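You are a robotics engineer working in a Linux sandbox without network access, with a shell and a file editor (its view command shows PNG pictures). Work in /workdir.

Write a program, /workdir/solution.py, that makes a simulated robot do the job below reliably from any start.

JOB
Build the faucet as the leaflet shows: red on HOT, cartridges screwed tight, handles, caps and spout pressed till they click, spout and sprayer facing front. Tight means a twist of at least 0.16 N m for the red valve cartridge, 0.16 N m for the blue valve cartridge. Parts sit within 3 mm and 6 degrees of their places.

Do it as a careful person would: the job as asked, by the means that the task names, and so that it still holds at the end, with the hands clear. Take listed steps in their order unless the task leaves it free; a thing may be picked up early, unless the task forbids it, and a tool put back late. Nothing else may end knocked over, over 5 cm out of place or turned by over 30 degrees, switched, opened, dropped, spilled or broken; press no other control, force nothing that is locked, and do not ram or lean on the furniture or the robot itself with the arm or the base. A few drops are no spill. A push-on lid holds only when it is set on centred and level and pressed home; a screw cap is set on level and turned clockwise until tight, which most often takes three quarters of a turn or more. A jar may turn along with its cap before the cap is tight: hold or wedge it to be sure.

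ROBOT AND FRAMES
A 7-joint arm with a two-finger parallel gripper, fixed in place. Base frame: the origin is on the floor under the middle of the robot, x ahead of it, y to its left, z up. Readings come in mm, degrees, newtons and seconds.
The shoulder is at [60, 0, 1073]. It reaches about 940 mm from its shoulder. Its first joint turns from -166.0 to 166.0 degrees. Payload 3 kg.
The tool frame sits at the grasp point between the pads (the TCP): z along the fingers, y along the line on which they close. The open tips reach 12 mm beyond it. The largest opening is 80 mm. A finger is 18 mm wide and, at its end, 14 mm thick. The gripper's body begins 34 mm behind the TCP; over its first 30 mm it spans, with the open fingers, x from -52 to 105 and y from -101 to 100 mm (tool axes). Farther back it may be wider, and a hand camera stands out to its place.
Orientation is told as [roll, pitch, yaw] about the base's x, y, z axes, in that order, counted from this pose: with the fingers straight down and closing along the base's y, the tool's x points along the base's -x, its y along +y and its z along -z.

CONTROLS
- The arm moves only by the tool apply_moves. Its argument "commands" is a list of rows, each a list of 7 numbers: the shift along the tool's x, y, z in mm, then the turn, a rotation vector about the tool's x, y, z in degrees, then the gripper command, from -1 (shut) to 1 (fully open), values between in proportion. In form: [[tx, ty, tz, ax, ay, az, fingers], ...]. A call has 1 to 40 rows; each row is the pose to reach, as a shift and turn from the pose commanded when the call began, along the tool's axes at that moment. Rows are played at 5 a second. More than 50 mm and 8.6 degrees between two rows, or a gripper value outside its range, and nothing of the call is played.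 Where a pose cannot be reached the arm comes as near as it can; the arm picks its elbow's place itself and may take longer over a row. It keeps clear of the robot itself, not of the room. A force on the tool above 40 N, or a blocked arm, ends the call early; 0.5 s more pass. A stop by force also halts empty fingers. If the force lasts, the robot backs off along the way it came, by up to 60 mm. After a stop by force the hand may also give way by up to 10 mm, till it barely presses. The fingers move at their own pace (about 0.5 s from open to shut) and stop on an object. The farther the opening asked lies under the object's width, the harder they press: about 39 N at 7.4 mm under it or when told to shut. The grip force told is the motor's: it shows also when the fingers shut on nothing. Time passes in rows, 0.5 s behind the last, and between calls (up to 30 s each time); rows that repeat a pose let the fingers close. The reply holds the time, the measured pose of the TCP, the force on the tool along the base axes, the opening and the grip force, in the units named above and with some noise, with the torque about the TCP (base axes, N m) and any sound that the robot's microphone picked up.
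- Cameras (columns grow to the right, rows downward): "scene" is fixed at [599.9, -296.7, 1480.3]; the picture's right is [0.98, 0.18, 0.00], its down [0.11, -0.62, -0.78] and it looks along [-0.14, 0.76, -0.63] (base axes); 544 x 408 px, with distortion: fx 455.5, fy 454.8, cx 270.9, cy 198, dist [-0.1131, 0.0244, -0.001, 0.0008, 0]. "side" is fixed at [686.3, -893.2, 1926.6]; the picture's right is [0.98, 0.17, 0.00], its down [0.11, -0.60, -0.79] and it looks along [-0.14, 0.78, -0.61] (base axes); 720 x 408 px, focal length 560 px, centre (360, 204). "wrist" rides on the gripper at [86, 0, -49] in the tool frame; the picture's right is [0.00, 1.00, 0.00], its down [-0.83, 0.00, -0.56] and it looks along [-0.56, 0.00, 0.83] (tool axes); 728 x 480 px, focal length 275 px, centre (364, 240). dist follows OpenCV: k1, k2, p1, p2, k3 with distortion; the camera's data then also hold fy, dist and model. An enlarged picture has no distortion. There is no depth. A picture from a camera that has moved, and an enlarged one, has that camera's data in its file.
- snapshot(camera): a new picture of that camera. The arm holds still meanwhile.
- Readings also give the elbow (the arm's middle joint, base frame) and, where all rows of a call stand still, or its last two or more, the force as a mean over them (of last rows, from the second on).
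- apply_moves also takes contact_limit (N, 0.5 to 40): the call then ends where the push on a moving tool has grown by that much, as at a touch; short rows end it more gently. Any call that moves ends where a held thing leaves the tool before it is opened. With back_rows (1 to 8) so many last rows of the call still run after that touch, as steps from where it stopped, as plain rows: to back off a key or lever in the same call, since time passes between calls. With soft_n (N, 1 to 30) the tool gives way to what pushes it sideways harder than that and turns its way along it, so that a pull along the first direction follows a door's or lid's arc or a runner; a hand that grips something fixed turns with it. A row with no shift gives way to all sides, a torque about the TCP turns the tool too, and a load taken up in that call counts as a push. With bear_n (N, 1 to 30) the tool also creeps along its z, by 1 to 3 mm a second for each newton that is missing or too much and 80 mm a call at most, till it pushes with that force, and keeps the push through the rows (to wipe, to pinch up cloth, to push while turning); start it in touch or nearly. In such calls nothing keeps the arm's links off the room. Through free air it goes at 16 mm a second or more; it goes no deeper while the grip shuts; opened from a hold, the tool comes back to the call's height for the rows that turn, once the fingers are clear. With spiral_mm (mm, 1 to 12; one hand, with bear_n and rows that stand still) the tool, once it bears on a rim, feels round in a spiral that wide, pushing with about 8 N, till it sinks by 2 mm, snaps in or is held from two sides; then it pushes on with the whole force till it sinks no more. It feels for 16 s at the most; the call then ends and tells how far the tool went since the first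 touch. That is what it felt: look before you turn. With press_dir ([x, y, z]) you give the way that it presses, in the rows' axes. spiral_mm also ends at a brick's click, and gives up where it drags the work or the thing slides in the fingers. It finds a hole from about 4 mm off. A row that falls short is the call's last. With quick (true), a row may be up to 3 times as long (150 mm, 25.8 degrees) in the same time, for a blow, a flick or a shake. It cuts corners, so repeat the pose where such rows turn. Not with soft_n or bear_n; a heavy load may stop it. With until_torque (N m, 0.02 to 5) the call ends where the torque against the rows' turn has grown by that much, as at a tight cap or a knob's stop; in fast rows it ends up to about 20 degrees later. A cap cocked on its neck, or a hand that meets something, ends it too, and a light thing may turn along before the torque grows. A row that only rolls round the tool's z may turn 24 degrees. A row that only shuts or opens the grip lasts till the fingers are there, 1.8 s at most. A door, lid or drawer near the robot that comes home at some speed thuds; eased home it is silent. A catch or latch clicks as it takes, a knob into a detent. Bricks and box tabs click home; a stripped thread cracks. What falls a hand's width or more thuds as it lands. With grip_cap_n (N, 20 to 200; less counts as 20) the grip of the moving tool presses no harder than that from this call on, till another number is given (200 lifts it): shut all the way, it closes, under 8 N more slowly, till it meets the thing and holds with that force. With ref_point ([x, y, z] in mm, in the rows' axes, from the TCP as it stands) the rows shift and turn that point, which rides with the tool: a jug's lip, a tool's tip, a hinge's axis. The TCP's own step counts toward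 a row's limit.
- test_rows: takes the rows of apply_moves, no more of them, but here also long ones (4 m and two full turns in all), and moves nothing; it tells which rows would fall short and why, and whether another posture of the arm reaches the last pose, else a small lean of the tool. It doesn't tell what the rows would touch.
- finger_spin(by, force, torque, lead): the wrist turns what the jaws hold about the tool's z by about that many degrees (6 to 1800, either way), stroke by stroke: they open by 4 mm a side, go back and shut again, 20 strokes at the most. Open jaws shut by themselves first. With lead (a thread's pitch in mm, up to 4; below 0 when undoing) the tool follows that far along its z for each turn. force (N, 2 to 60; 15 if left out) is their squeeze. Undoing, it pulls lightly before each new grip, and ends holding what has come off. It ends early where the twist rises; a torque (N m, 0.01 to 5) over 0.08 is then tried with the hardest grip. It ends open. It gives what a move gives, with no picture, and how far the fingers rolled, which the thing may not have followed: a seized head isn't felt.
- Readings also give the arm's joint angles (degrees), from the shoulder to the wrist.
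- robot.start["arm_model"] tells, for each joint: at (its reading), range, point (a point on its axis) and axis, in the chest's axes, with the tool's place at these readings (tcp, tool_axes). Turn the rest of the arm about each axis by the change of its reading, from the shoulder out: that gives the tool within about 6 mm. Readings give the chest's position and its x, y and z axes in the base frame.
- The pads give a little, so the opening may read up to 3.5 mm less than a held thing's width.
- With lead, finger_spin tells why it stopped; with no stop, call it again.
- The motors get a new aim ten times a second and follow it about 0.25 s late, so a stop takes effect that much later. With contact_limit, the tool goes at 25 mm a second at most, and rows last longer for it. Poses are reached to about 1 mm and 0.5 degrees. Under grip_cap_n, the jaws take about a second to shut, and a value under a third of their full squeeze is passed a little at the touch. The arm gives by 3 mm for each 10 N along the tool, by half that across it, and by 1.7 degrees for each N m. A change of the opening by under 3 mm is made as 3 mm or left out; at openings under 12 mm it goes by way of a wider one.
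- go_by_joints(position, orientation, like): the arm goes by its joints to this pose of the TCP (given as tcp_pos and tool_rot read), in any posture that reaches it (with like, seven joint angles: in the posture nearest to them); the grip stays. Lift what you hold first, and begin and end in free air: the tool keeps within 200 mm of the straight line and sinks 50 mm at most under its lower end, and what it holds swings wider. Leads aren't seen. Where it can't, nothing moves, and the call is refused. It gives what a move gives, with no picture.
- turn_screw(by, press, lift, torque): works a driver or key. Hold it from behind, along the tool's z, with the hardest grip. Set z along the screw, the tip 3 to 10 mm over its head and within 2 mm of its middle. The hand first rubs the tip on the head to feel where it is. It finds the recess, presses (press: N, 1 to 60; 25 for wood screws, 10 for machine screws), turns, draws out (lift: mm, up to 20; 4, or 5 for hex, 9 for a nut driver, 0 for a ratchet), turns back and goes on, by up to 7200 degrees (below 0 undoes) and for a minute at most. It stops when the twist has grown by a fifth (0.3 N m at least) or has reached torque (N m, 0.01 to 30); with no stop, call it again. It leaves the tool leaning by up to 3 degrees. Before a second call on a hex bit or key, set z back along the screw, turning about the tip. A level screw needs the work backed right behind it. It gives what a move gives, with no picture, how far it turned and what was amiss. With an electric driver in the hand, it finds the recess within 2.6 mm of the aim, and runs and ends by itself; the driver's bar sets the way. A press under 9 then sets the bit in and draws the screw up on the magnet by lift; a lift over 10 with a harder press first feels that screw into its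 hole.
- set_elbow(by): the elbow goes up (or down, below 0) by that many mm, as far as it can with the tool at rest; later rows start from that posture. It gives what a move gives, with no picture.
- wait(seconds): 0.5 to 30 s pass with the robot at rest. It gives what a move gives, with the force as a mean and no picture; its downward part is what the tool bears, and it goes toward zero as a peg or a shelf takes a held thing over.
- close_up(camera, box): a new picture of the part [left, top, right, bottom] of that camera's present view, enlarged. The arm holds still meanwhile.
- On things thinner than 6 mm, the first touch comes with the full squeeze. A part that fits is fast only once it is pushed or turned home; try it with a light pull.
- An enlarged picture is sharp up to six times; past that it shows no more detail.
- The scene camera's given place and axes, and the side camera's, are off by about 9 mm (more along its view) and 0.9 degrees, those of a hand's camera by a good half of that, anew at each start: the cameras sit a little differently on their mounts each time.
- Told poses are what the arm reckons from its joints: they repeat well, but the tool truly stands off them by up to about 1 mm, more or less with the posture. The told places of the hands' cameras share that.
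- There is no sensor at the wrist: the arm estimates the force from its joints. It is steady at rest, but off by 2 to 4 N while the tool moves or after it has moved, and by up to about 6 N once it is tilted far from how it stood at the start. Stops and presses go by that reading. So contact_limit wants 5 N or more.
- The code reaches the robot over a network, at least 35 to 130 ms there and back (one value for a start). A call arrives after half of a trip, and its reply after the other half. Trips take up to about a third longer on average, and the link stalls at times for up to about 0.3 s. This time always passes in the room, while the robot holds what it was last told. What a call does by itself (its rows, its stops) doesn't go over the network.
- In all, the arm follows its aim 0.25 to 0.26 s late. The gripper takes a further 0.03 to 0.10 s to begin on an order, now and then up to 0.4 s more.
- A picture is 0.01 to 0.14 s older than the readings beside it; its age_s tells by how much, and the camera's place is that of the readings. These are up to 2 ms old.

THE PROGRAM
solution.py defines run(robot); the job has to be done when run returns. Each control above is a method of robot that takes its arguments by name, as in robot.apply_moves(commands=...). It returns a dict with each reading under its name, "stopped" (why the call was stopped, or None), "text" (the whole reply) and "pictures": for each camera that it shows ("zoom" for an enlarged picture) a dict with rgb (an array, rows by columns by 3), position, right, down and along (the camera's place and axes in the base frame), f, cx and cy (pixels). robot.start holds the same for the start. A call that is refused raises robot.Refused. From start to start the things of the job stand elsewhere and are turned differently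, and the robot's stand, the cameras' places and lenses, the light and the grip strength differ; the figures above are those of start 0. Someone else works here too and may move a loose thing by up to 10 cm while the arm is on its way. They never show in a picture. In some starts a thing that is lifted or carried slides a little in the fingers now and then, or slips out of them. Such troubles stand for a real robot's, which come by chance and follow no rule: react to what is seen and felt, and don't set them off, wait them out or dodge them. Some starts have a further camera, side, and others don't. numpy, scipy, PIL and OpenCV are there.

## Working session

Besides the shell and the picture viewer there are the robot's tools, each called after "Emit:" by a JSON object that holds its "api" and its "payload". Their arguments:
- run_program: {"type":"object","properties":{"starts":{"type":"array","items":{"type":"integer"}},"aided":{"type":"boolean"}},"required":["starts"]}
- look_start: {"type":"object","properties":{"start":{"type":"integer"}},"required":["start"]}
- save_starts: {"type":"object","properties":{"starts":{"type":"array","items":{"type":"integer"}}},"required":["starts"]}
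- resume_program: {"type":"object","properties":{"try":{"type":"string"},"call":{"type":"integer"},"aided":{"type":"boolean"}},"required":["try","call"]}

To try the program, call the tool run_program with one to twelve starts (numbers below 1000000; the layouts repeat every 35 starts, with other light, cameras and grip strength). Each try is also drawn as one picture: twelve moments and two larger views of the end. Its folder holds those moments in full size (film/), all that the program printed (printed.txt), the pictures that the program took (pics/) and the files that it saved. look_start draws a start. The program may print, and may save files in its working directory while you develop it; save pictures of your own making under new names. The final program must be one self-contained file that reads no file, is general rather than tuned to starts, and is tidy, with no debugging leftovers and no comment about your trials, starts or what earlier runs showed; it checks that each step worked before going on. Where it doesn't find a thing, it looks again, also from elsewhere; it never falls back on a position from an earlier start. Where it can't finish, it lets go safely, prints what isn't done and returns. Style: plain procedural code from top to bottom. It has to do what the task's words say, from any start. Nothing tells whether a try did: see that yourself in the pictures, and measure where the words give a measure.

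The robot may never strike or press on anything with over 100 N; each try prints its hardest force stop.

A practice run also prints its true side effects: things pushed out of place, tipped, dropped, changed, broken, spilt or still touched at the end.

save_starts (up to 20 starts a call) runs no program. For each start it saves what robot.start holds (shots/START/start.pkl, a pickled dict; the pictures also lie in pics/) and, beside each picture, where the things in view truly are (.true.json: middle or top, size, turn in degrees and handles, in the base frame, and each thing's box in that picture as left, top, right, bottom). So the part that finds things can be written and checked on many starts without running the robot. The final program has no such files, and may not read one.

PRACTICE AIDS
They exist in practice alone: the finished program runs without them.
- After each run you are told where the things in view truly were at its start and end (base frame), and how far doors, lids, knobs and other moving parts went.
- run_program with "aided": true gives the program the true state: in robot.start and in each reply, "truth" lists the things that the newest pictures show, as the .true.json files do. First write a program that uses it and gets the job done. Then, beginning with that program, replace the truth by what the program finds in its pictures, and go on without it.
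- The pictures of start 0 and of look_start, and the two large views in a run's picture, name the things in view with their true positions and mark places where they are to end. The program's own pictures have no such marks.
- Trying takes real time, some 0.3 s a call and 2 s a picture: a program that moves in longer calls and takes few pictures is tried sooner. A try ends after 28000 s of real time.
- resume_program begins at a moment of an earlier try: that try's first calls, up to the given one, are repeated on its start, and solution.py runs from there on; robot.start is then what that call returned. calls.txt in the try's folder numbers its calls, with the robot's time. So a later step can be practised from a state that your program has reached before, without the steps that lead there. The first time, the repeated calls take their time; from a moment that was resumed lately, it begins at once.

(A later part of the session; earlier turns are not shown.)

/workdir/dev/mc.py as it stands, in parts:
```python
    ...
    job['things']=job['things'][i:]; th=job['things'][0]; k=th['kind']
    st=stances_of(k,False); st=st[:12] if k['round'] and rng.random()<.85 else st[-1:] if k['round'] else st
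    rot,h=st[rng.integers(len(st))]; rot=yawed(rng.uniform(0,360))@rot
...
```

```bash
cd /workdir && cat src/f_job.py src/z_dev.py dev/build.py dev/s.py dev/load.py
```

```text
# ---------------------------------------------------------------- handling parts

def locate(job, kind, x):
    """The loose part of a kind that is nearest to its place, freshly seen."""
    refuted = []
    for tries in range(6):
        if tries:
            survey(job, refuted[-2:] if tries % 3 != 1 else [])
        things = [thing for thing in job['things'] if thing['kind'] is kind]
        thing = min(things, key=lambda each: np.linalg.norm(each['pose'][0] - point_of(job['body'], (x, 0, 0))), default=None)
        if thing and not inspect(job, thing):
            job['things'] = [other for other in job['things'] if other is not thing]
            refuted.append(thing)
        elif thing:
            job['rear'] = max(REAR, point_of(chain(inverse(job['board']), thing['pose']), kind['skin'])[:, 1].max() + 8)
            foot = point_of(inverse(job['body']), thing['pose'][0])
            thing['on_body'] = np.hypot(foot[0] - x, foot[1]) < 8 and thing['pose'][1][2, 2] > 0.9
            thing['rise'] = max(kind['hover'] - foot[2], 12) if thing['on_body'] else 50
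            return thing
    raise Trouble(f"the {kind['name']} is not to be seen")


def in_stand(job, thing):
    return not thing['kind']['round'] and thing['pose'][1][2, 2] > 0.98 and thing['pose'][0][2] < job['board'][0][2] + 10


def spare_sites(job, kind, x, blocks):
    """Where a part can be left to be taken anew."""
    turned = [] if kind['round'] else [home_site(kind, job['body'], x, yaw) for yaw in range(30, 360, 30)]
    return turned + board_sites(kind, job['board'], blocks)


def plan_direct(job, thing, x, blocks, whim=0):
    return plan_move(thing, [home_site(thing['kind'], job['body'], x)], blocks, whim)


def plan_step(job, thing, x, whim):
    """How to take a part to its place: at once, or else by way of a pose in which it is taken anew."""
    kind, blocks = thing['kind'], obstacles(job, [thing])
    plans = [plan_direct(job, thing, x, blocks, whim)]
    if plans[0]['cost'] > 140 + whim:
        sites = spare_sites(job, kind, x, blocks)
        upright = [dict(site, cost=100) for site in sites if site['pose'][1][2, 2] > 0.9]
        plans.append(plan_move(thing, sites, blocks, whim, [home_site(kind, job['body'], x)] + upright[::2]))
        if in_stand(job, thing):
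            plans.append(plan_swing(thing, blocks, lambda pose: 30 + plan_direct(job, dict(thing, pose=pose), x, blocks)['cost']))
    return min(plans, key=lambda plan: plan['cost'])


def take(job, thing, grasp):
    """Grips a thing and lifts it. Gives False, with the hand free again, if it sits fast on the body."""
    kind = thing['kind']
    goal = chain(thing['pose'], grasp['pose'])
    set_fingers(job, grasp['width'] + 2 * GAP)
    travel(job, backed(goal, APPROACH))
    confirm(job, thing)
    go(job, backed(goal, 30), 8)
    go(job, goal, 4, contact_limit=9)
    confirm(job, thing)
    set_fingers(job, 0)
    if not (grasp['width'] - 5 if grasp['exact'] else 5) < job['reading']['grip_width'] < grasp['width'] + 5:
        raise Trouble(f"the fingers did not close on the {kind['name']}")
    place, rot = chain(inverse(job['tool']), thing['pose'])
    if kind['round'] and grasp['exact']:
        level = swing(rot[:, 2], rot[:, 2] * [1, 0, 1])
        place, rot = level @ place * [1, 0, 1], level @ rot
    job['things'] = [other for other in job['things'] if other is not thing]
    job['held'] = dict(grasp, kind=kind, pose=(place, rot), score=0.6)
    if thing['on_body'] and play(job, line(job['tool'], shifted(job['tool'], 6 * UP), 0.6), contact_limit=9):
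        release(job)
        return False
    go(job, shifted(goal, thing['rise'] * UP), 8)
    if grasp['exact']:
        measure_hold(job, [look(job, middle_of(in_hand(job)) - 8 * UP, kind['size'] + 16)])
    return True


def release(job):
    """Opens the fingers and draws them off the part."""
    thing = dict(in_hand(job), rise=50)
    job['held'] = None
    job['things'].append(thing)
    set_fingers(job, thing['width'] + 2 * GAP)
    go(job, backed(job['tool'], APPROACH), 10)


def placing(job, site, spins):
    """The best tool pose that has the held part at a site, with its cost; a round part may be spun about its axis."""
    kind, (place, rot) = job['held']['kind'], site['pose']
    rots = [rot]
    if kind['round']:
        now = in_hand(job)['pose'][1]
        rots = [turn(spin * rot[:, 2]) @ swing(now[:, 2], rot[:, 2]) @ now for spin in spins]
    poses = [chain((place, each), inverse(job['held']['pose'])) for each in rots]
    places, rots = (np.array([pose[i] for pose in poses]) for i in (0, 1))
    costs = stop_costs(job['held']['width'], places, rots, site['hover'], obstacles(job))
    return poses[costs.argmin()], costs.min()


def bring(job, site, extra):
    """Carries the held part over a site, extra higher than it is aimed from. Gives the tool pose at which it would rest there."""
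    goal, cost = placing(job, site, range(0, 360, 5))
    log('   placing cost', np.round(cost), 'lean', round(angle_between(goal[1][:, 2], -UP)))  # dev
    if not np.isfinite(cost):
        raise Trouble(f"the {job['held']['kind']['name']} can't be put down as it is held")
    travel(job, shifted(goal, (site['hover'] + extra) * UP))
    return goal


def aim(job, site):
    """Lines the held part up over its place on the body by sight, and gives the tool pose at which it has slid down."""
    kind = job['held']['kind']
    on_body = chain(inverse(job['body']), site['pose'])
    for _ in range(6):
        foot = in_hand(job)['pose'][0]
        views = [look(job, (middle_of(in_hand(job)) + foot) / 2 - 14 * UP, max(kind['size'] + 12, 46))]
        found = measure_site(job, behind(views[0], [in_hand(job)]), site['x']) or body_stays(job)
        if found:
            measure_hold(job, views + (scene_views(job, foot) if kind is SPOUT else []))
        else:
            draw_back(job)
            survey(job)
        site['pose'] = chain(job['body'], on_body)
        goal, cost = placing(job, site, [0])
        hover = shifted(goal, site['hover'] * UP)
        distance, angle = apart(hover, job['tool'])
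        log('   aim', round(distance, 1), round(angle, 1), np.round(cost))  # dev
        if not found or angle > 6 or not np.isfinite(cost):
            bring(job, site, 0)
        elif distance > 4:
            go(job, hover, 8)
        else:
            return goal
    raise Trouble(f"the {kind['name']} could not be lined up")


def body_stays(job):
    """Whether a whole view shows the body where it is thought to be."""
    pose, score = fit(assembly(job), job['body'], [behind(look(job), [in_hand(job)])], (1, 1, 0, 0, 0, 0.3), (4, 3, 2))
    log('   body stays', round(score, 2), np.round(apart(pose, job['body']), 1))  # dev
    return score > 0.3 and max(apart(pose, job['body'])) < 2


def lower(job, goal, site, feel):
    """Lets the held part down till it touches, feeling for the fit if told to, and tells whether it slid to its rest."""
    def height():
        return job['tool'][0][2] - goal[0][2]

    def sink():
        heights = [height()]
        while heights[-1] > -20:
            heights.append(heights[-1] - (1 if heights[-1] < 3 or heights[-1] > site['entry'] - 3 else 2.5))
        log('   miss', (point_of(job['tool'], job['held']['pose'][0]) - point_of(goal, job['held']['pose'][0]))[:2].round(1))  # dev
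        play(job, [shifted(job['tool'], (each - heights[0]) * UP) for each in heights[1:]], contact_limit=6)
        log('   sunk to', round(height(), 1), 'of', round(site['entry'], 1))  # dev

    close_in(job, shifted(goal, (site['entry'] + 3) * UP), job['held']['pose'][0])
    sink()
    if feel and height() > max(site['entry'] - 3, 2.5):
        bear(job, 6, 3, spiral_mm=1.5 + feel)
        sink()
    for _ in range(3):
        if 2 < height() < site['entry'] - 3:
            bear(job, 9, 12, soft_n=4)
            log('   borne to', round(height(), 1))  # dev
    return height() < 2.5


def put(job, site):
    """Sets the held part at a site, presses it till it clicks where it has to, and lets go. Tells whether it clicked."""
    kind = job['held']['kind']
    if site['x'] is None:
        goal = bring(job, site, 0)
        play(job, line(job['tool'], shifted(goal, -5 * UP), 1.5), contact_limit=6)
        release(job)
        return False
    # The hand comes in high, as the part may have slid down in the fingers on the way.
    bring(job, site, 14)
    for tries in range(5):
        goal = aim(job, site)
        job['snaps'] = 0
        if lower(job, goal, site, tries + kind['round']):
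            for force in (16, 24, 30, 30) if site['final'] and kind['joint'] == 'click' else ():
                if not job['snaps']:
                    bear(job, force, 10)
            release(job)
            return job['snaps'] > 0
        go(job, shifted(job['tool'], (goal[0][2] + site['hover'] - job['tool'][0][2]) * UP), 6)
    raise Trouble(f"the {kind['name']} would not go down")


def screw(job, kind, x):
    """Turns a cartridge that stands in its seat till it is tight."""
    place = point_of(job['body'], kind['middle'] + [x, 0, kind['rest'] + 3])
    goal = place, pointing(bearing_of(place))
    set_fingers(job, kind['width'] + 2 * GAP)
    travel(job, backed(goal, APPROACH))
    close_in(job, goal, np.zeros(3), contact_limit=9)
    tight = 0
    for _ in range(6):
        if tight < 2:
            tight = tight + 1 if 'torque asked' in str(call(job, 'finger_spin', by=1200, force=15, torque=0.25, lead=2)) else 0
    job['opening'] = job['reading']['grip_width']
    go(job, backed(job['tool'], APPROACH), 10)
    return tight == 2


def make_room(job, thing, x):
    """Swings the spout round in its stand where that eases the way to a thing, and tells whether it did."""
    spout = next((other for other in job['things'] if other['kind'] is SPOUT and in_stand(job, other)), None)
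    if spout is None or spout is thing:
        return False
    others = obstacles(job, [thing, spout])

    def hardship(pose):
        blocks = others + (blocks_of(SPOUT['shape'], pose) if pose else [])
        by_stages = 130 + min(take_costs(grip, thing, blocks).min() for grip in grips_of(thing['kind']))
        return min(plan_direct(job, thing, x, blocks)['cost'], by_stages)

    now = hardship(spout['pose'])
    if not hardship(None) < now - 80:
        return False
    spout = locate(job, SPOUT, POST)
    if not any(other is thing for other in job['things']):
        return True
    blocks = obstacles(job, [spout])
    plan = plan_swing(spout, blocks, lambda pose: hardship(pose)
                      + 0.2 * min(plan_direct(job, dict(spout, pose=pose), POST, blocks)['cost'], 160))
    log('   room', now, plan['cost'])  # dev
    if plan['cost'] < now:
        swivel(job, spout, plan)
    return plan['cost'] < now


def swivel(job, thing, plan):
    """Swings a tall part round in its stand."""
    log('   SWING', thing['kind']['name'], plan['angle'], round(plan['cost']))  # dev
    thing['rise'] = SWING_RISE
    take(job, thing, plan['grasp'])
    follow(job, [swung(job['tool'], plan['pivot'], angle) for angle in np.linspace(0, plan['angle'], 40)])
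    play(job, line(job['tool'], shifted(job['tool'], -(SWING_RISE + 4) * UP), 1), contact_limit=6)
    release(job)


def set_aside(job):
    """Puts the held part down where it does no harm."""
    kind = job['held']['kind']
    x = next(x for each, x in STEPS[len(job['built']):] + STEPS if each is kind)
    sites = spare_sites(job, kind, x, obstacles(job))
    put(job, min(sites, key=lambda site: site['cost'] + placing(job, site, range(0, 360, 15))[1]))


def draw_back(job):
    """Takes the hand straight up out of the kit, if need be with a lean towards the robot."""
    if not job['held']:
        set_fingers(job, max(job['opening'], min(job['reading']['grip_width'] + 2 * GAP, 80)))
    for rise in (60, 60, 60, 60):
        place, rot = job['tool']
        radius = min(radius_of(place), max(radius_of(place) - 25, 620))
        goal = at_bearing(bearing_of(place), radius if place[2] > job['board'][0][2] + 110 else radius_of(place), place[2] + rise), rot
        if place[2] < job['board'][0][2] + 260 and np.isfinite(strain_of([goal], load_balls(job), [])[0]):
            go(job, goal, 12)


def recover(job):
    """After trouble: looks at the board anew and frees the hand."""
    draw_back(job)
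    survey(job)
    if job['held']:
        set_aside(job)


def build(job, kind, x):
    """Does one step of the leaflet and checks it."""
    why, failures = None, 0
    for _ in range(12):
        try:
            if why:
                recover(job)
                why = None
            thing = locate(job, kind, x)
            plan = plan_step(job, thing, x, 10 * failures)
            if plan['cost'] > 160 and make_room(job, thing, x):
                continue
            if not np.isfinite(plan['cost']):
                raise Trouble(f"the hand has no way to move the {kind['name']}")
            if 'angle' in plan:
                swivel(job, thing, plan)
                continue
            log_plan(thing, plan)  # dev
            fast = put(job, plan['site']) if take(job, thing, plan['grasp']) else True
            if not plan['site']['final']:
                continue
            if kind['joint'] == 'thread':
                fast = (fast or seated(job, thing, x, kind['rest'])) and screw(job, kind, x)
            if (fast or kind['joint'] == 'loose') and seated(job, thing, x, kind['home']):
                job['things'].pop()
                job['built'].append((kind, x))
                return
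            raise Trouble(f"the {kind['name']} is not home")
        except Trouble as trouble:
            log('TROUBLE', trouble)  # dev
            why, failures = trouble, failures + 1
    raise why or Trouble(f"the {kind['name']} did not get to its place")


# ---------------------------------------------------------------- the job

def new_job(robot):
    job = dict(robot=robot, held=None, body=None, board=None, things=[], built=[], lenses={}, snaps=0, surveys=0, rear=REAR,
               opening=min(robot.start['grip_width'], 80))
    note(job, robot.start)
    for name in ('wrist', 'scene'):
        view = make_view(robot.start['pictures'][name], np.zeros(6))
        pose = view['place'], view['axes'].T
        job['lenses'][name] = dict(pose=chain(inverse(job['tool']), pose) if name == 'wrist' else pose, f=view['f'],
                                   middle=view['middle'], mount=view['mount'], frame=np.array(view['clear'].shape[::-1]))
    return job


def align_scene_camera(job):
    view = look(job, point_of(job['body'], (0, 0, 45)), 170, 'scene')
    lens = job['lenses']['scene']
    fits = []
    for shift in [(x, y) for x in (0, -24, 24) for y in (0, -24, 24)]:
        lens['mount'][:] = *shift, 0, 0, 0, 0
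        score = fit(BODY, job['body'], [view], (0,) * 6, (18, 14, 10, 6, 4, 2), mount_slack=(8, 8, 12, 0.9, 0.9, 0.9))[1]
        fits.append((score, lens['mount'].tolist()))
    lens['mount'][:] = max(fits)[1]
    log('scene', round(max(fits)[0], 2), lens['mount'].round(1))  # dev


def let_go(job):
    """Ends with nothing in the hand and the hand clear of the kit."""
    try:
        if job['held']:
            draw_back(job)
            set_aside(job)
    except Trouble:
        if job['held']:
            play(job, line(job['tool'], shifted(job['tool'], -300 * UP), 4), contact_limit=7)
            release(job)
    set_fingers(job, max(job['opening'], 40))
    bearing = bearing_of(job['tool'][0])
    travel(job, (at_bearing(bearing, 420, 1120), pointing(bearing)))


def run(robot):
    job = new_job(robot)
    try:
        list_parts(job, first_look(job))
        align_scene_camera(job)
        for kind, x in STEPS:
            log('=====', kind['name'], x, job['reading']['clock'])  # dev
            build(job, kind, x)
    except (Trouble, robot.Refused) as why:
        print(f'Stopped: {why}. Not done:', ', '.join(kind['name'] for kind, _ in STEPS[len(job['built']):]))
    try:
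        let_go(job)
    except (Trouble, robot.Refused) as why:
        print(f'The hand could not be drawn clear: {why}.')
import time as _time, pickle as _pickle, traceback as _tb
_LOG = open('log.txt', 'w'); _N = [0]; _T0 = _time.process_time()
def log(*a):
    print(*a, file=_LOG); _LOG.flush()
def log_call(job, control, arguments):
    r = job['reading']
    ex = [l for l in r['text'].split('\n') if l.split(':')[0] not in ('clock','tcp_pos','tool_rot','contact_force','torque','grip_width','finger_force','elbow','chest position','chest axes','joint angles','mean force',"joints allow a turn about the tool's z of", 'stopped')]
    m = postures(job['tool'][0][None], job['tool'][1][None])
    log('      .', control[:5], len(arguments.get('commands', [])), {k: v for k, v in arguments.items() if k not in ('commands', 'press_dir')} or '', 't', r['clock'], r['tcp_pos'], 'F', r['contact_force'], 'w', r['grip_width'],
        'j', np.round(r['joint angles']).astype(int), np.round([m[2][0], m[3][0], m[4][0]]).astype(int), r['stopped'] or '', ex or '')
def log_view(tag, shape, pose, views):
    ims = []
    for v in views:
        im = np.clip(v['rgb'] * 1.15, 0, 255).astype(np.uint8); im[v['clear'] == 0] //= np.array([1, 2, 1], np.uint8)
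        pts, px, nr, mm, t = outline(shape, pose, v)
        if len(pts) >= 8:
            sh, tr = find_edges(v, px, nr, t, 1.5 / np.median(mm)); ok = (abs(sh * mm) < np.hypot(.5, .6 * mm)) & (tr > .5)
            for u, g in zip(px, ok): cv2.circle(im, tuple(np.round((u - .5) * 8).astype(int)), 16, (0, 255, 0) if g else (255, 0, 255), -1, cv2.LINE_AA, 3)
        ims.append(cv2.resize(im, (486, 320), interpolation=cv2.INTER_AREA))
    _N[0] += 1; name = 'v%03d_%s.jpg' % (_N[0], tag)
    cv2.imwrite(name, np.hstack(ims)[..., ::-1]); return name
def log_fit(job, tag, thing, views, score, *more):
    name = log_view(tag, thing['kind']['shape'], thing['pose'], views)
    log('  ', name, thing['kind']['name'], 'score %.2f' % score, 'foot', thing['pose'][0].round(1), 'tilt %.1f' % angle_between(thing['pose'][1][:, 2], UP), *more)
def log_things(job):
    log('body', job['body'][0].round(1), turn_of(job['body'][1]).round(1), 'board', job['board'][0].round(), turn_of(job['board'][1]).round(1))
    for t in job['things']: log('  thing', t['kind']['name'], middle_of(t).round(), 'tilt %.0f' % angle_between(t['pose'][1][:, 2], UP), '%.2f' % t['score'])
def log_plan(thing, plan):
    g, site = plan['grasp']['pose'], plan['site']
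    log('   PLAN', thing['kind']['name'], 'cost %.0f' % plan['cost'], 'grip', g[0].round(1), 'w%d' % plan['grasp']['width'], 'lean %.0f' % angle_between((thing['pose'][1] @ g[1])[:, 2], -UP), 'final' if site['final'] else 'stage %s %s' % (site['pose'][0].round(), turn_of(site['pose'][1]).round()))
_run = run
def run(robot):
    try:
        _run(robot)
    except Exception:
        log(_tb.format_exc()); raise
    log('END cpu', round(_time.process_time() - _T0))
_plan_step = plan_step
def plan_step(job, thing, x, whim):
    _pickle.dump(dict(body=job['body'], board=job['board'], rear=job['rear'], built=len(job['built']), x=x, index=[t is thing for t in job['things']].index(True),
                      things=[dict(t, kind=t['kind']['name']) for t in job['things']]), open('state%03d.pkl' % _N[0], 'wb'))
    return _plan_step(job, thing, x, whim)
import glob,sys
final='--final' in sys.argv
out=[]
for f in sorted(glob.glob('/workdir/src/[a-%s]_*.py'%('y' if final else 'z'))):
    L=open(f).read().rstrip('\n').split('\n')
    out.append('\n'.join(l for l in L if not (final and l.endswith('# dev'))))
s='\n\n\n'.join(out)+'\n'
for a in sys.argv[1:]:
    if a!='--final': s+='\n'+a+'\n'
open('/workdir/solution.py','w').write(s); compile(s,'solution.py','exec'); print(len(s.split('\n')),'lines')
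import sys,glob,re,os
# compact summary of runs
for a in sys.argv[1:]:
  for d in sorted(glob.glob('/workdir/runs/%s_start*'%a.zfill(3) if a.isdigit() else '/workdir/runs/'+a),key=lambda d:int(d.split('start')[1])):
    if not os.path.exists(d+'/log.txt'): print(d,'no log'); continue
    L=open(d+'/log.txt').read().split('\n'); out=[]; step='init'; t=0; ev=[]
    def flush():
        if ev: out.append('  [%s] '%step+' | '.join(ev))
    for i,l in enumerate(L):
        s=l.strip()
        if s.startswith('====='): flush(); ev=[]; w=s.split(); step=' '.join(w[1:-1])+' L%d'%(i+1)
        elif s.startswith('.'):
            m=re.search(r' t ([\d.]+) ',s); t=m.group(1) if m else t
            for k in ('thud','crack','out of reach','blocked'):
                if k in s and not (k=='out of reach' and 'set_e' in s): ev.append(k.upper())
        elif s.startswith('TROUBLE'): ev.append('!! '+s[8:75])
        elif s.startswith(('SWING','room')): ev.append(s[:40])
        elif s.startswith('PLAN'):
            m=re.search(r'cost (\S+) .* lean (\d+) (\w+)',s)
            if float(m.group(1))>110 or m.group(3)!='final' or int(m.group(2))>25: ev.append('plan %s c%s lean%s %s'%(s.split(' cost')[0][5:],*m.groups()))
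        elif s.startswith('hold moved'):
            a_,b_=map(float,re.findall(r'[\d.]+',s))
            if a_>3.5 or b_>4: ev.append('hold %.1f/%.1f'%(a_,b_))
        elif s.startswith('v') and ' score ' in s:
            sc=float(re.search(r'score (\S+)',s).group(1)); tl=float(re.search(r'tilt (\S+)',s).group(1))
            if sc<0.42 or ('inspect' in s and tl>6): ev.append('%s %.2f t%.0f'%(s.split('.')[0],sc,tl))
        elif s.startswith('sunk'):
            if float(s.split()[2])>2.5: ev.append(s[:4]+s[7:].replace(' of ','/'))
        elif s.startswith('borne') and float(s.split()[2])>2.5: ev.append(s)
        elif s.startswith('body ') and 'stays' not in s and not step=='init': ev.append('SURVEY')
        elif s.startswith('body stays') and float(s.split()[2])<0.3: ev.append(s)
        elif s.startswith('calibrate') and float(re.search(r'\] ([\d.]+)',s).group(1))<0.5: ev.append(s)
        elif s.startswith('scene') and float(s.split()[1])<0.4: ev.append(s[:10])
        elif s.startswith(('Traceback','File')) or 'Error' in s: ev.append(s[:110])
    flush()
    print(os.path.basename(d),'t',t,L[-2] if len(L)>1 else '',open(d+'/printed.txt').read().strip()[:200]); print('\n'.join(o[:900] for o in out)) if out else None
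import glob, pickle, sys, os
src=''.join(open(f).read()+'\n\n' for f in sorted(glob.glob('/workdir/src/[a-f]_*.py')))
def log(*a): print(*a)
exec(src)
KINDS={k['name']:k for k,_ in STEPS}
def state(run,n):
    s=pickle.load(open(glob.glob('/workdir/runs/%s/state%03d.pkl'%(run,n))[0],'rb'))
    job=dict(body=s['body'],board=s['board'],rear=s['rear'],built=STEPS[:s['built']],held=None,things=[dict(t,kind=KINDS[t['kind']]) for t in s['things']])
    return job,job['things'][s['index']],s['x']
def show(p):
    if 'grasp' not in p: return 'none'
    g=p['grasp']['pose']
    return 'cost %.0f w%d grip %s lean-in-part %.0f '%(p['cost'],p['grasp']['width'],g[0].round(1),angle_between(g[1][:,2],-UP))+(('swing %d'%p['angle']) if 'angle' in p else 'final' if p['site']['final'] else 'stage %s axis %s'%(p['site']['pose'][0].round(),p['site']['pose'][1][:,2].round(2)))
import json,re
from PIL import Image
def mount_of(run):
    l=[l for l in open(glob.glob('/workdir/runs/%s/log.txt'%run)[0]) if l.startswith('calibrate')][-1]
    return np.array([float(x) for x in l.split('[')[-1].split(']')[0].split()])
def saved_pic(run,n):
    f=glob.glob('/workdir/runs/%s/pics/%03d_*.json'%(run,n)); f=[x for x in f if 'true' not in x][0]; j=json.load(open(f)); j['rgb']=np.array(Image.open(f[:-5]+'.png').convert('RGB')); return j
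def saved_view(run,n,width=80):
    v=make_view(saved_pic(run,n),mount_of(run)); w=saved_pic(run,n)
    eye=(np.array([86.,0,-49]),np.array([[0,1,0],[-.83,0,-.56],[-.56,0,.83]]).T)
    return v
```

```bash
cd /workdir && sed -i "s/stances_of(k,False)/stances_of(k,'lying')/" dev/mc.py && cp solution.py /tmp/solution_023.py && python3 dev/build.py && ls runs | tail -5
```

```text
1722 lines
023_start29
023_start31
023_start33
023_start34
023_start41
```

Emit:
{"api": "run_program", "payload": {"starts": [29,31,33,27,20]}}

```text
start 29: the program ran to its end; ended at 818 s after 418 calls; force stops 0; side effects: none; picture: runs/024_start29/film.png
truly, at the start (base frame, mm): faucet body middle [413.0, 465.0, 792.0], turned 145.0 degrees; valve cover middle [186.0, 397.0, 770.0], turned 153.0 degrees; valve cover middle [251.0, 361.0, 770.0], turned -11.0 degrees; spout collar middle [339.0, 349.0, 761.0], turned -133.0 degrees; side sprayer middle [651.0, 260.0, 808.0], turned -45.0 degrees; red valve cartridge middle [234.0, 664.0, 778.0], turned -45.0 degrees; red ringed handle middle [128.0, 537.0, 771.0], turned -45.0 degrees; red index cap middle [154.0, 486.0, 759.0], turned 35.0 degrees; blue valve cartridge middle [572.0, 323.0, 778.0], turned -45.0 degrees; blue ringed handle middle [430.0, 227.0, 771.0], turned -17.0 degrees; blue index cap middle [370.0, 292.0, 759.0], turned -45.0 degrees; gooseneck spout middle [142.0, 728.0, 860.0], turned -46.0 degrees; gray kit board middle [346.0, 437.0, 763.0], turned -45.0 degrees
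truly, at the end (base frame, mm): faucet body middle [413.0, 464.0, 792.0], turned 145.0 degrees; valve cover middle [359.0, 501.0, 806.0], turned 153.0 degrees; valve cover middle [523.0, 387.0, 806.0], turned -3.0 degrees; spout collar middle [441.0, 444.0, 797.0], turned 145.0 degrees; side sprayer middle [302.0, 551.0, 830.0], turned 145.0 degrees; red valve cartridge middle [523.0, 386.0, 815.0], turned -171.0 degrees; red ringed handle middle [523.0, 386.0, 844.0], turned -90.0 degrees; red index cap middle [523.0, 386.0, 863.0], turned -5.0 degrees; blue valve cartridge middle [359.0, 502.0, 815.0], turned 30.0 degrees; blue ringed handle middle [359.0, 502.0, 844.0], turned 9.0 degrees; blue index cap middle [359.0, 502.0, 863.0], turned -29.0 degrees; gooseneck spout middle [474.0, 490.0, 916.0], turned 145.0 degrees; gray kit board middle [347.0, 437.0, 763.0], turned -45.0 degrees

start 31: the program ran to its end; ended at 1300 s after 575 calls; force stops 0; side effects: none; picture: runs/024_start31/film.png
truly, at the start (base frame, mm): faucet body middle [413.0, 470.0, 792.0], turned -47.0 degrees; valve cover middle [121.0, 752.0, 770.0], turned 30.0 degrees; valve cover middle [692.0, 159.0, 770.0], turned 147.0 degrees; spout collar middle [567.0, 265.0, 761.0], turned 159.0 degrees; side sprayer middle [683.0, 257.0, 808.0], turned -47.0 degrees; red valve cartridge middle [278.0, 673.0, 778.0], turned -47.0 degrees; red ringed handle middle [176.0, 531.0, 771.0], turned 165.0 degrees; red index cap middle [240.0, 473.0, 759.0], turned -47.0 degrees; blue valve cartridge middle [606.0, 322.0, 778.0], turned -47.0 degrees; blue ringed handle middle [475.0, 197.0, 771.0], turned 58.0 degrees; blue index cap middle [404.0, 297.0, 759.0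], turned -47.0 degrees; gooseneck spout middle [188.0, 740.0, 860.0], turned -47.0 degrees
truly, at the end (base frame, mm): faucet body middle [413.0, 470.0, 792.0], turned -47.0 degrees; valve cover middle [320.0, 568.0, 806.0], turned 31.0 degrees; valve cover middle [457.0, 422.0, 806.0], turned -123.0 degrees; spout collar middle [389.0, 495.0, 797.0], turned -105.0 degrees; side sprayer middle [503.0, 362.0, 830.0], turned -46.0 degrees; red valve cartridge middle [320.0, 569.0, 815.0], turned -81.0 degrees; red ringed handle middle [320.0, 569.0, 844.0], turned 155.0 degrees; red index cap middle [320.0, 569.0, 863.0], turned -37.0 degrees; blue valve cartridge middle [457.0, 422.0, 815.0], turned 60.0 degrees; blue ringed handle middle [457.0, 422.0, 844.0], turned 78.0 degrees; blue index cap middle [457.0, 422.0, 863.0], turned -48.0 degrees; gooseneck spout middle [347.0, 457.0, 916.0], turned -47.0 degrees; gray kit board middle [384.0, 443.0, 763.0], turned -47.0 degrees

start 33: the program ran to its end; ended at 849 s after 416 calls; force stops 0; side effects: none; picture: runs/024_start33/film.png
truly, at the start (base frame, mm): faucet body middle [591.0, 523.0, 792.0], turned -42.0 degrees; valve cover middle [204.0, 753.0, 770.0], turned 103.0 degrees; valve cover middle [729.0, 195.0, 770.0], turned -142.0 degrees; spout collar middle [514.0, 351.0, 761.0], turned -159.0 degrees; side sprayer middle [819.0, 305.0, 808.0], turned -43.0 degrees; red valve cartridge middle [388.0, 693.0, 778.0], turned -43.0 degrees; red ringed handle middle [286.0, 562.0, 771.0], turned -43.0 degrees; red index cap middle [311.0, 518.0, 759.0], turned -130.0 degrees; blue valve cartridge middle [738.0, 364.0, 778.0], turned -43.0 degrees; blue ringed handle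 middle [602.0, 247.0, 771.0], turned -135.0 degrees; blue index cap middle [559.0, 290.0, 759.0], turned -55.0 degrees; gooseneck spout middle [293.0, 753.0, 860.0], turned -43.0 degrees; gray kit board middle [508.0, 470.0, 763.0], turned -43.0 degrees
truly, at the end (base frame, mm): faucet body middle [591.0, 523.0, 792.0], turned -42.0 degrees; valve cover middle [491.0, 613.0, 806.0], turned 38.0 degrees; valve cover middle [639.0, 480.0, 806.0], turned -122.0 degrees; spout collar middle [564.0, 546.0, 797.0], turned 154.0 degrees; side sprayer middle [690.0, 423.0, 830.0], turned -43.0 degrees; red valve cartridge middle [490.0, 613.0, 815.0], turned -98.0 degrees; red ringed handle middle [490.0, 613.0, 844.0], turned -58.0 degrees; red index cap middle [490.0, 613.0, 863.0], turned -141.0 degrees; blue valve cartridge middle [639.0, 479.0, 815.0], turned 57.0 degrees; blue ringed handle middle [639.0, 479.0, 844.0], turned -107.0 degrees; blue index cap middle [639.0, 479.0, 863.0], turned -43.0 degrees; gooseneck spout middle [527.0, 504.0, 916.0], turned -41.0 degrees

start 27: the program ran to its end; ended at 777 s after 392 calls; force stops 0; side effects: none; picture: runs/024_start27/film.png
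truly, at the start (base frame, mm): faucet body middle [594.0, -116.0, 792.0], turned 88.0 degrees; valve cover middle [457.0, 190.0, 770.0], turned -11.0 degrees; valve cover middle [601.0, -462.0, 770.0], turned -80.0 degrees; spout collar middle [428.0, -104.0, 761.0], turned 106.0 degrees; side sprayer middle [667.0, -457.0, 808.0], turned -92.0 degrees; red valve cartridge middle [675.0, 123.0, 778.0], turned -92.0 degrees; red ringed handle middle [510.0, 114.0, 771.0], turned -92.0 degrees; red index cap middle [512.0, 32.0, 759.0], turned -95.0 degrees; blue valve cartridge middle [658.0, -357.0, 778.0], turned -92.0 degrees; blue ringed handle middle [494.0, -336.0, 771.0], turned -92.0 degrees; blue index cap middle [501.0, -260.0, 759.0], turned 137.0 degrees; gooseneck spout middle [659.0, 234.0, 860.0], turned -92.0 degrees; gray kit board middle [587.0, -114.0, 763.0], turned -92.0 degrees
truly, at the end (base frame, mm): faucet body middle [593.0, -116.0, 792.0], turned 88.0 degrees; valve cover middle [595.0, -52.0, 806.0], turned -26.0 degrees; valve cover middle [589.0, -251.0, 806.0], turned -37.0 degrees; spout collar middle [592.0, -152.0, 797.0], turned -157.0 degrees; side sprayer middle [604.0, 23.0, 830.0], turned 88.0 degrees; red valve cartridge middle [589.0, -251.0, 815.0], turned 173.0 degrees; red ringed handle middle [589.0, -251.0, 844.0], turned -117.0 degrees; red index cap middle [589.0, -251.0, 863.0], turned -109.0 degrees; blue valve cartridge middle [595.0, -51.0, 815.0], turned -66.0 degrees; blue ringed handle middle [595.0, -51.0, 844.0], turned -92.0 degrees; blue index cap middle [595.0, -51.0, 863.0], turned 131.0 degrees; gooseneck spout middle [649.0, -153.0, 916.0], turned 88.0 degrees; gray kit board middle [587.0, -114.0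, 763.0], turned -92.0 degrees

start 20: the program ran to its end; ended at 829 s after 409 calls; force stops 0; side effects: none; picture: runs/024_start20/film.png
truly, at the start (base frame, mm): faucet body middle [615.0, -122.0, 792.0], turned -95.0 degrees; valve cover middle [676.0, 107.0, 770.0], turned 155.0 degrees; valve cover middle [713.0, -391.0, 763.0], turned 19.0 degrees; spout collar middle [352.0, -209.0, 759.0], turned -106.0 degrees; side sprayer middle [616.0, -477.0, 808.0], turned -90.0 degrees; red valve cartridge middle [594.0, 122.0, 767.0], turned 108.0 degrees; red ringed handle middle [446.0, 99.0, 771.0], turned -58.0 degrees; red index cap middle [438.0, -17.0, 759.0], turned -90.0 degrees; blue valve cartridge middle [604.0, -377.0, 778.0], turned -90.0 degrees; blue ringed handle middle [439.0, -362.0, 771.0], turned -90.0 degrees; blue index cap middle [439.0, -257.0, 759.0], turned -90.0 degrees; gooseneck spout middle [582.0, 214.0, 860.0], turned -90.0 degrees; gray kit board middle [524.0, -137.0, 763.0], turned -90.0 degrees
truly, at the end (base frame, mm): faucet body middle [614.0, -122.0, 792.0], turned -95.0 degrees; valve cover middle [625.0, 12.0, 806.0], turned 175.0 degrees; valve cover middle [608.0, -188.0, 806.0], turned 59.0 degrees; spout collar middle [618.0, -87.0, 797.0], turned -169.0 degrees; side sprayer middle [595.0, -261.0, 830.0], turned -94.0 degrees; red valve cartridge middle [625.0, 13.0, 815.0], turned -136.0 degrees; red ringed handle middle [625.0, 13.0, 844.0], turned -73.0 degrees; red index cap middle [625.0, 13.0, 863.0], turned -84.0 degrees; blue valve cartridge middle [609.0, -187.0, 815.0], turned -61.0 degrees; blue ringed handle middle [609.0, -187.0, 844.0], turned -65.0 degrees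; blue index cap middle [609.0, -187.0, 863.0], turned -74.0 degrees; gooseneck spout middle [561.0, -82.0, 916.0], turned -95.0 degrees; gray kit board middle [524.0, -137.0, 763.0], turned -90.0 degrees
```

```bash
cd /workdir && python3 dev/s.py 24
```

```text
024_start20 t 828.7 END cpu 69 
  [red cartridge -135 L38] v001_inspect 0.69 t83 | plan red cartridge c210 lean1 stage | v005_inspect 0.72 t90 | plan red cartridge c89 lean53 final
  [valve cover 65 L208] v034_inspect 0.75 t18
  [spout collar -35 L421] v079_inspect 0.58 t149 | sunk 40.4/43.5
  [spout -35 L473] hold 6.0/1.7
  [sprayer 140 L519] sunk 21.3/25.7
024_start27 t 777.2 END cpu 45 
  [red handle -135 L236] sunk 6.1/15.6
024_start29 t 817.6 END cpu 46 
  [spout collar -35 L408] !! the spout collar slipped out of the fingers | SURVEY
024_start31 t 1299.8 END cpu 239 
  [valve cover -135 L153] !! there is no clear way for the hand | SURVEY | !! there is no clear way for the hand | SURVEY | !! there is no clear way for the hand | SURVEY | !! there is no clear way for the hand | SURVEY | !! there is no clear way for the hand | SURVEY | plan valve cover c113 lean23 final | !! there is no clear way for the hand | SURVEY | plan valve cover c144 lean53 final | v028_confirm 0.31 t1 | SURVEY
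  [red cap -135 L538] sunk 4.5/5.5
  [blue cap 65 L583] v073_confirm 0.00 t0 | !! the blue cap is no longer where it was seen | SURVEY
  [sprayer 140 L738] sunk 22.2/25.7 | borne to 5.6
024_start33 t 848.7 END cpu 55 
  [blue handle 65 L272] !! the blue handle slipped out of the fingers | SURVEY | sunk 13.7/15.6
  [sprayer 140 L531] sunk 22.3/25.7
```

View /workdir/runs/024_start29/film.png

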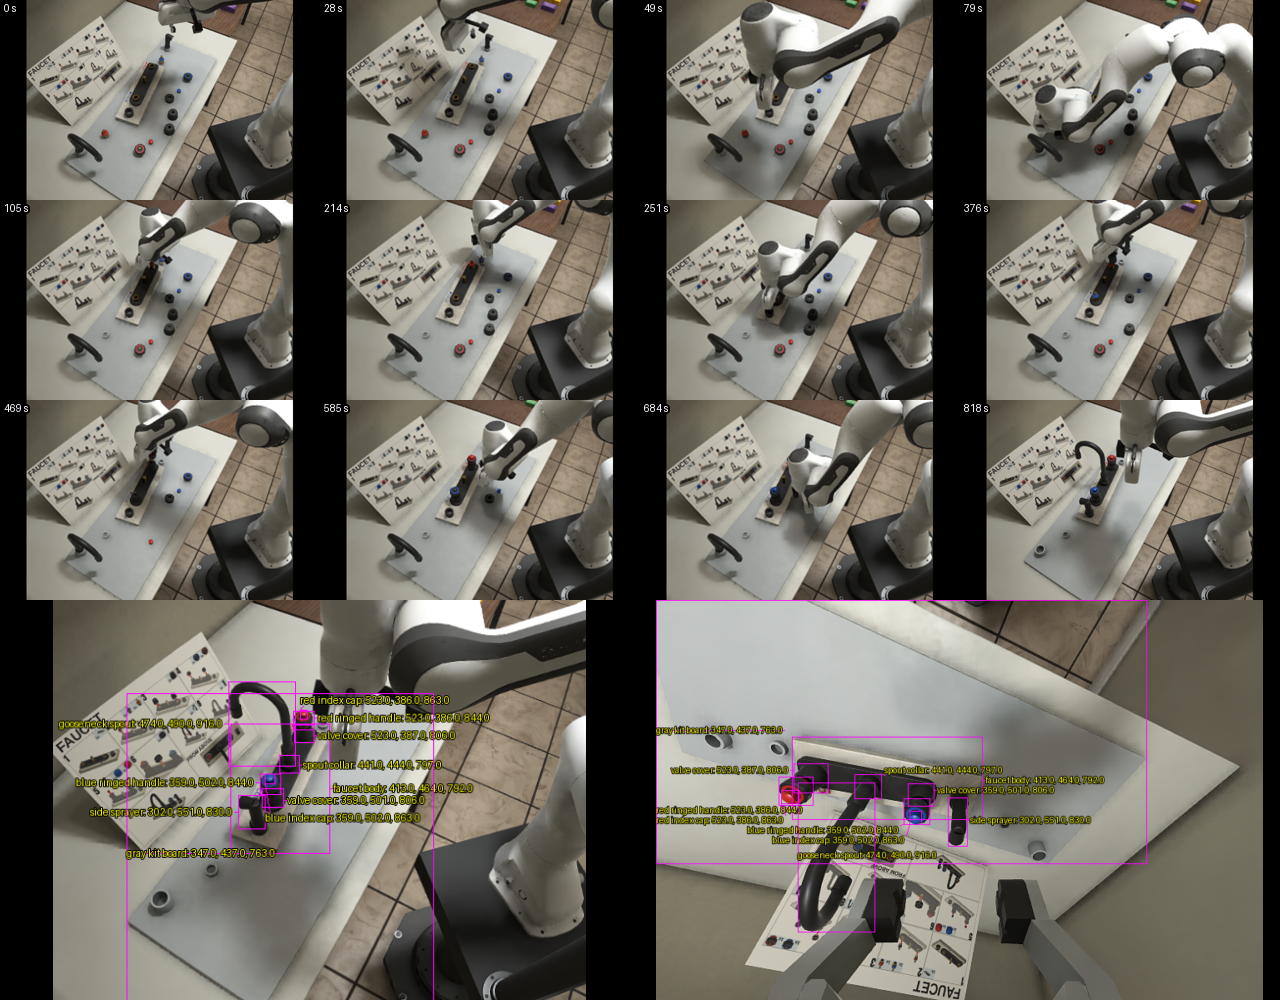

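```bash
cd /workdir && sed -n 150,290p runs/024_start31/log.txt | cut -c1-200 | grep -v "  thing" | head -90; ls runs/024_start31 | head -60
```

```text
      . finge 0 {'by': 1200, 'force': 15, 'torque': 0.25, 'lead': 2} t 372.7 [457.8, 422.8, 814.8] F [1.3, -0.3, 1.2] w 41.4 j [ 50  29  -4 120   4  31   0] [ 0 31  2] the twist at the wrist rose to t
      . apply 5  t 374.3 [457.5, 422.9, 859.5] F [0.3, -0.7, 0.3] w 41.4 j [ 51  24  -4 120   3  36   0] [ 0 36  2]  
   v020_seated.jpg blue cartridge score 0.80 foot [457.  422.5 786.7] tilt 1.0 [-0.1 -0.4 -0.7] [-1.   0.1 -0. ]
===== valve cover -135 374.3
      . apply 2  t 375.7 [457.6, 423.1, 859.6] F [0.6, -0.2, 0.3] w 80.1 j [ 51  24  -4 120   3  36   0] [ 0 36  2]  
      . apply 18  t 380.0 [108.8, 632.8, 927.8] F [-0.1, -0.5, -0.3] w 80.1 j [ 75  20  11 120  -8  26   6] [ 0 26  0]  
      . apply 19  t 384.5 [124.9, 753.1, 992.6] F [0.9, 0.6, -0.4] w 80.1 j [85 44  0 65  0 71 89] [ 0 71 89]  
   v021_inspect.jpg valve cover score 0.66 foot [121.6 751.9 751.4] tilt 0.0 [-0.  0.  1.]
   rival red handle 0.13
   rival blue handle 0.09
   rival spout collar 0.4
   PLAN valve cover cost 77 grip [ 0.   3.1 26.4] w43 lean 23 final
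      . apply 2  t 387.5 [125.0, 753.2, 992.5] F [1.0, 0.7, -0.4] w 54.9 j [85 44  0 65  0 71 89] [ 0 71 89]  
TROUBLE there is no clear way for the hand
      . apply 2  t 390.6 [124.9, 753.2, 992.5] F [1.1, 0.8, -0.3] w 66.9 j [85 44  0 65  0 71 89] [ 0 71 89]  
      . apply 6  t 392.5 [123.4, 727.6, 1053.0] F [1.7, 0.8, -0.7] w 66.9 j [85 35  0 70  0 74 89] [ 0 74 89]  
      . apply 2  t 393.7 [123.5, 727.6, 1052.8] F [1.6, 0.6, -0.8] w 80.1 j [85 35  0 70  0 74 89] [ 0 74 89]  
      . apply 22  t 398.8 [443.6, 232.1, 1089.5] F [0.2, -0.4, -0.3] w 80.1 j [ 60 -20 -27 135 -10  64   8] [ 0 63  0]  
      . apply 11  t 401.8 [263.4, 402.1, 1089.3] F [0.7, -0.3, 0.8] w 80.1 j [ 78 -18 -14 135  -5  63   4] [ 0 62  0]  
      . apply 10  t 404.6 [20.1, 448.2, 1090.5] F [1.0, -1.5, 1.9] w 80.1 j [ 93 -18   2 135   0  63  -1] [ 0 63  0]  
      . apply 9  t 407.3 [222.2, 533.4, 1059.5] F [1.3, -0.2, 0.2] w 80.1 j [ 79   2  -6 117   1  60  -1] [-1 60 -1]  
      . apply 10  t 410.1 [394.4, 445.3, 1060.4] F [-0.2, -0.5, -0.3] w 80.1 j [ 67   2 -14 118   1  60   0] [ 0 60  0]  
      . apply 10  t 412.9 [526.4, 304.4, 1061.2] F [-0.2, 0.3, -0.2] w 80.1 j [ 55   2 -22 118   1  60   0] [ 0 60  0]  
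body [412.8 470.1 750.9] [ -0.   -0.  -46.7] board [384. 448. 751.] [  0.    0.  -46.9]
      . apply 24  t 438.5 [112.1, 630.1, 931.9] F [0.7, -0.9, 1.0] w 80.1 j [ 83  19   2 120  -1  26   0] [-1 26 -1]  
      . apply 20  t 443.3 [127.4, 751.1, 997.0] F [1.5, -1.0, -0.3] w 80.1 j [ 91  43 -10  66   7  72  87] [ 0 71 90]  
   v022_inspect.jpg valve cover score 0.64 foot [121.3 752.  751.2] tilt 0.0 [-0.  0.  1.]
   rival red handle 0.13
   rival blue handle 0.08
   rival spout collar 0.37
   PLAN valve cover cost 83 grip [ 0.   4.  28.7] w43 lean 23 final
      . apply 2  t 445.9 [127.3, 751.0, 996.9] F [1.5, -0.8, -0.4] w 54.9 j [ 91  43 -10  66   7  72  86] [ 0 71 90]  
TROUBLE there is no clear way for the hand
      . apply 2  t 449.0 [127.3, 751.0, 996.9] F [1.5, -0.9, -0.5] w 66.9 j [ 91  43 -10  66   7  72  86] [ 0 71 90]  
      . apply 6  t 450.8 [124.7, 726.6, 1056.9] F [-0.2, 0.1, 0.5] w 66.9 j [ 92  35 -10  70   6  75  87] [ 0 75 90]  
      . apply 2  t 452.1 [124.8, 726.6, 1056.9] F [0.0, -0.1, 0.7] w 80.1 j [ 92  36 -10  70   6  75  87] [ 0 75 90]  
      . apply 26  t 457.9 [470.3, 95.3, 1090.4] F [1.2, 0.1, 1.7] w 80.1 j [ 64 -34 -46 138 -25  69  21] [ 0 63  0]  
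   elbow aside -135
      . set_e 0 {'by': 150} t 459.5 [470.1, 95.7, 1090.4] F [0.2, -0.2, 1.2] w 80.1 j [ 36 -25 -21 139 -10  64   8] [ 0 63  0]  ['out of reach, approached as far as the arm can: row 1']
      . apply 10  t 462.2 [356.3, 297.8, 1090.5] F [0.9, 0.1, 0.8] w 80.1 j [ 52 -23  -6 140  -2  63   2] [ 0 63  0]  
      . apply 10  t 465.0 [153.8, 409.1, 1090.4] F [0.8, -0.5, -0.3] w 80.1 j [ 69 -23   8 140   4  63  -3] [ 0 63  0]  
      . apply 6  t 467.0 [222.0, 534.3, 1059.4] F [0.7, -0.6, 0.2] w 80.1 j [ 65   3   8 117  -1  61   1] [ 0 61  0]  
      . apply 10  t 469.8 [394.6, 445.6, 1059.3] F [0.7, 0.2, 1.0] w 80.1 j [ 53   2   0 118   0  60   0] [ 0 60  0]  
      . apply 10  t 472.6 [528.4, 305.2, 1060.2] F [0.3, 0.5, 1.1] w 80.1 j [ 42   3  -9 117   0  60  -1] [ 0 61  0]  
body [412.8 470.1 750.9] [ -0.   -0.  -46.7] board [384. 448. 751.] [  0.    0.  -46.9]
      . apply 23  t 498.8 [110.7, 631.0, 931.7] F [0.6, -0.7, 1.2] w 80.1 j [ 74  19  12 120  -8  26   5] [ 0 26  0]  
      . apply 20  t 503.6 [127.3, 750.3, 997.1] F [-0.4, 0.1, -0.7] w 80.1 j [86 43 -2 66  1 72 89] [ 0 72 90]  
   v023_inspect.jpg valve cover score 0.64 foot [121.2 752.1 750.9] tilt 0.0 [-0.  0.  1.]
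   rival red handle 0.13
   rival blue handle 0.08
   rival spout collar 0.41
   PLAN valve cover cost 84 grip [ 0.   4.  28.7] w43 lean 23 final
      . apply 2  t 506.0 [127.3, 750.3, 997.5] F [-0.4, 0.1, -0.7] w 54.9 j [86 43 -2 66  1 71 89] [ 0 71 89]  
TROUBLE there is no clear way for the hand
      . apply 2  t 509.4 [127.3, 750.3, 997.5] F [-0.6, 0.1, -0.6] w 66.9 j [86 43 -2 66  1 71 89] [ 0 71 89]  
      . apply 6  t 511.2 [125.0, 724.9, 1056.6] F [-0.3, 0.4, -0.4] w 66.9 j [86 35 -1 70  1 75 89] [ 0 75 89]  
      . apply 2  t 512.4 [125.0, 725.0, 1056.9] F [-0.3, 0.4, 0.0] w 80.1 j [86 35 -1 70  1 75 89] [ 0 75 89]  
      . apply 25  t 518.1 [420.4, 146.4, 1091.0] F [0.5, 0.9, -0.1] w 80.1 j [ 59 -35 -32 144 -19  67  16] [ 0 64  0]  
   elbow aside -108
      . set_e 0 {'by': 150} t 519.5 [420.4, 146.9, 1091.0] F [1.2, 1.1, 0.0] w 80.1 j [ 37 -30 -13 145  -7  65   6] [ 0 64  0]  ['out of reach, approached as far as the arm can: row 1']
      . apply 8  t 521.8 [288.8, 316.7, 1090.1] F [1.6, -1.6, -0.6] w 80.1 j [ 53 -28   1 144   0  64   0] [ 0 64  0]  
      . apply 10  t 524.6 [86.6, 389.0, 1090.3] F [0.3, 0.1, 0.6] w 80.1 j [ 71 -30  13 145   7  64  -6] [ 0 64  0]  
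      . apply 8  t 527.0 [221.8, 533.4, 1060.0] F [0.2, -0.1, 2.3] w 80.1 j [ 62   2  12 117  -1  61   1] [ 0 61  0]  
      . apply 9  t 529.6 [395.1, 445.9, 1059.3] F [0.1, 0.2, 1.3] w 80.1 j [ 50   2   3 118   0  60   0] [ 0 60  0]  
      . apply 10  t 532.4 [526.9, 304.4, 1059.1] F [1.0, 0.5, 0.4] w 80.1 j [ 39   2  -6 117   1  60  -1] [ 0 60 -1]  
body [412.8 470.1 750.9] [ -0.   -0.  -46.7] board [384. 448. 751.] [  0.    0.  -46.9]
      . apply 24  t 561.8 [111.9, 634.9, 929.6] F [0.1, -0.7, 0.4] w 80.1 j [ 72  20  14 119 -10  26   7] [ 0 26  0]  
      . apply 19  t 566.4 [124.8, 752.0, 993.2] F [-0.5, -0.3, -0.1] w 80.1 j [84 43  2 66 -2 71 90] [ 0 71 90]  
   v024_inspect.jpg valve cover score 0.64 foot [121.2 752.2 750.7] tilt 0.0 [-0. -0.  1.]
   rival red handle 0.14
   rival blue handle 0.07
   rival spout collar 0.43
   PLAN valve cover cost 102 grip [ 0.   3.1 26.4] w43 lean 23 final
      . apply 2  t 568.8 [125.1, 752.0, 992.9] F [-0.4, -0.3, -0.1] w 54.9 j [84 43  2 66 -2 71 90] [ 0 71 90]  
TROUBLE there is no clear way for the hand
      . apply 2  t 572.1 [125.1, 752.0, 992.9] F [-0.5, -0.5, -0.2] w 66.9 j [84 43  2 66 -2 71 90] [ 0 71 90]  
      . apply 6  t 573.9 [122.5, 727.2, 1052.7] F [0.6, -1.2, -0.3] w 66.9 j [83 35  2 70 -1 74 90] [ 0 74 90]  
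      . apply 2  t 575.1 [123.5, 726.8, 1052.8] F [0.8, -1.1, -0.1] w 80.1 j [83 35  2 70 -1 74 90] [ 0 74 90]  
      . apply 22  t 580.2 [444.7, 233.1, 1091.0] F [1.2, 0.8, 1.0] w 80.1 j [ 59 -20 -26 135  -9  64   8] [ 0 63  0]  
      . apply 11  t 583.2 [263.6, 401.7, 1089.6] F [-0.1, 0.0, 0.1] w 80.1 j [ 75 -18 -11 135  -4  63   3] [ 0 63  0]  
      . apply 10  t 586.0 [19.3, 447.8, 1088.3] F [1.3, 0.6, 0.1] w 80.1 j [ 91 -18   4 135   1  63  -1] [ 0 63  0]  
      . apply 9  t 588.7 [222.1, 533.4, 1059.7] F [0.6, 0.0, 1.1] w 80.1 j [ 77   2  -4 117   0  60   0] [ 0 60  0]  
      . apply 10  t 591.5 [395.4, 446.0, 1059.8] F [0.3, 0.1, -0.9] w 80.1 j [ 65   2 -12 117   0  60   0] [ 0 60  0]  
      . apply 10  t 594.2 [526.7, 305.1, 1059.8] F [0.3, 0.5, 1.1] w 80.1 j [ 53   3 -20 117   1  61  -1] [ 0 61  0]  
body [412.8 470.1 750.9] [ -0.   -0.  -46.7] board [384. 448. 751.] [  0.    0.  -46.9]
      . apply 23  t 621.6 [113.4, 632.7, 931.0] F [1.0, 0.2, 0.9] w 80.1 j [ 80  19   6 120  -4  26   3] [ 1 26  0]  
      . apply 19  t 626.2 [127.4, 751.2, 995.9] F [0.3, -0.3, 0.6] w 80.1 j [89 43 -7 66  5 71 87] [ 0 71 89]  
   v025_inspect.jpg valve cover score 0.65 foot [121.5 752.1 751.1] tilt 0.0 [-0.  0.  1.]
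   rival red handle 0.13
   rival blue handle 0.08
calls.txt
film
film.png
log.txt
pics
printed.txt
solution.py
state001.pkl
state011.pkl
state021.pkl
state022.pkl
state023.pkl
state024.pkl
state025.pkl
state026.pkl
state027.pkl
state035.pkl
state044.pkl
state053.pkl
state062.pkl
state071.pkl
state074.pkl
state083.pkl
state092.pkl
state101.pkl
v001_inspect.jpg
v002_confirm.jpg
v003_confirm.jpg
v004_hold.jpg
v005_site.jpg
v006_hold.jpg
v007_site.jpg
v008_hold.jpg
v009_seated.jpg
v010_seated.jpg
v011_inspect.jpg
v012_confirm.jpg
v013_confirm.jpg
v014_hold.jpg
v015_site.jpg
v016_hold.jpg
v017_site.jpg
v018_hold.jpg
v019_seated.jpg
v020_seated.jpg
v021_inspect.jpg
v022_inspect.jpg
v023_inspect.jpg
v024_inspect.jpg
v025_inspect.jpg
v026_inspect.jpg
v027_inspect.jpg
v028_confirm.jpg
v029_confirm.jpg
v030_hold.jpg
v031_site.jpg
v032_site.jpg
v033_hold.jpg
v034_seated.jpg
v035_inspect.jpg
```

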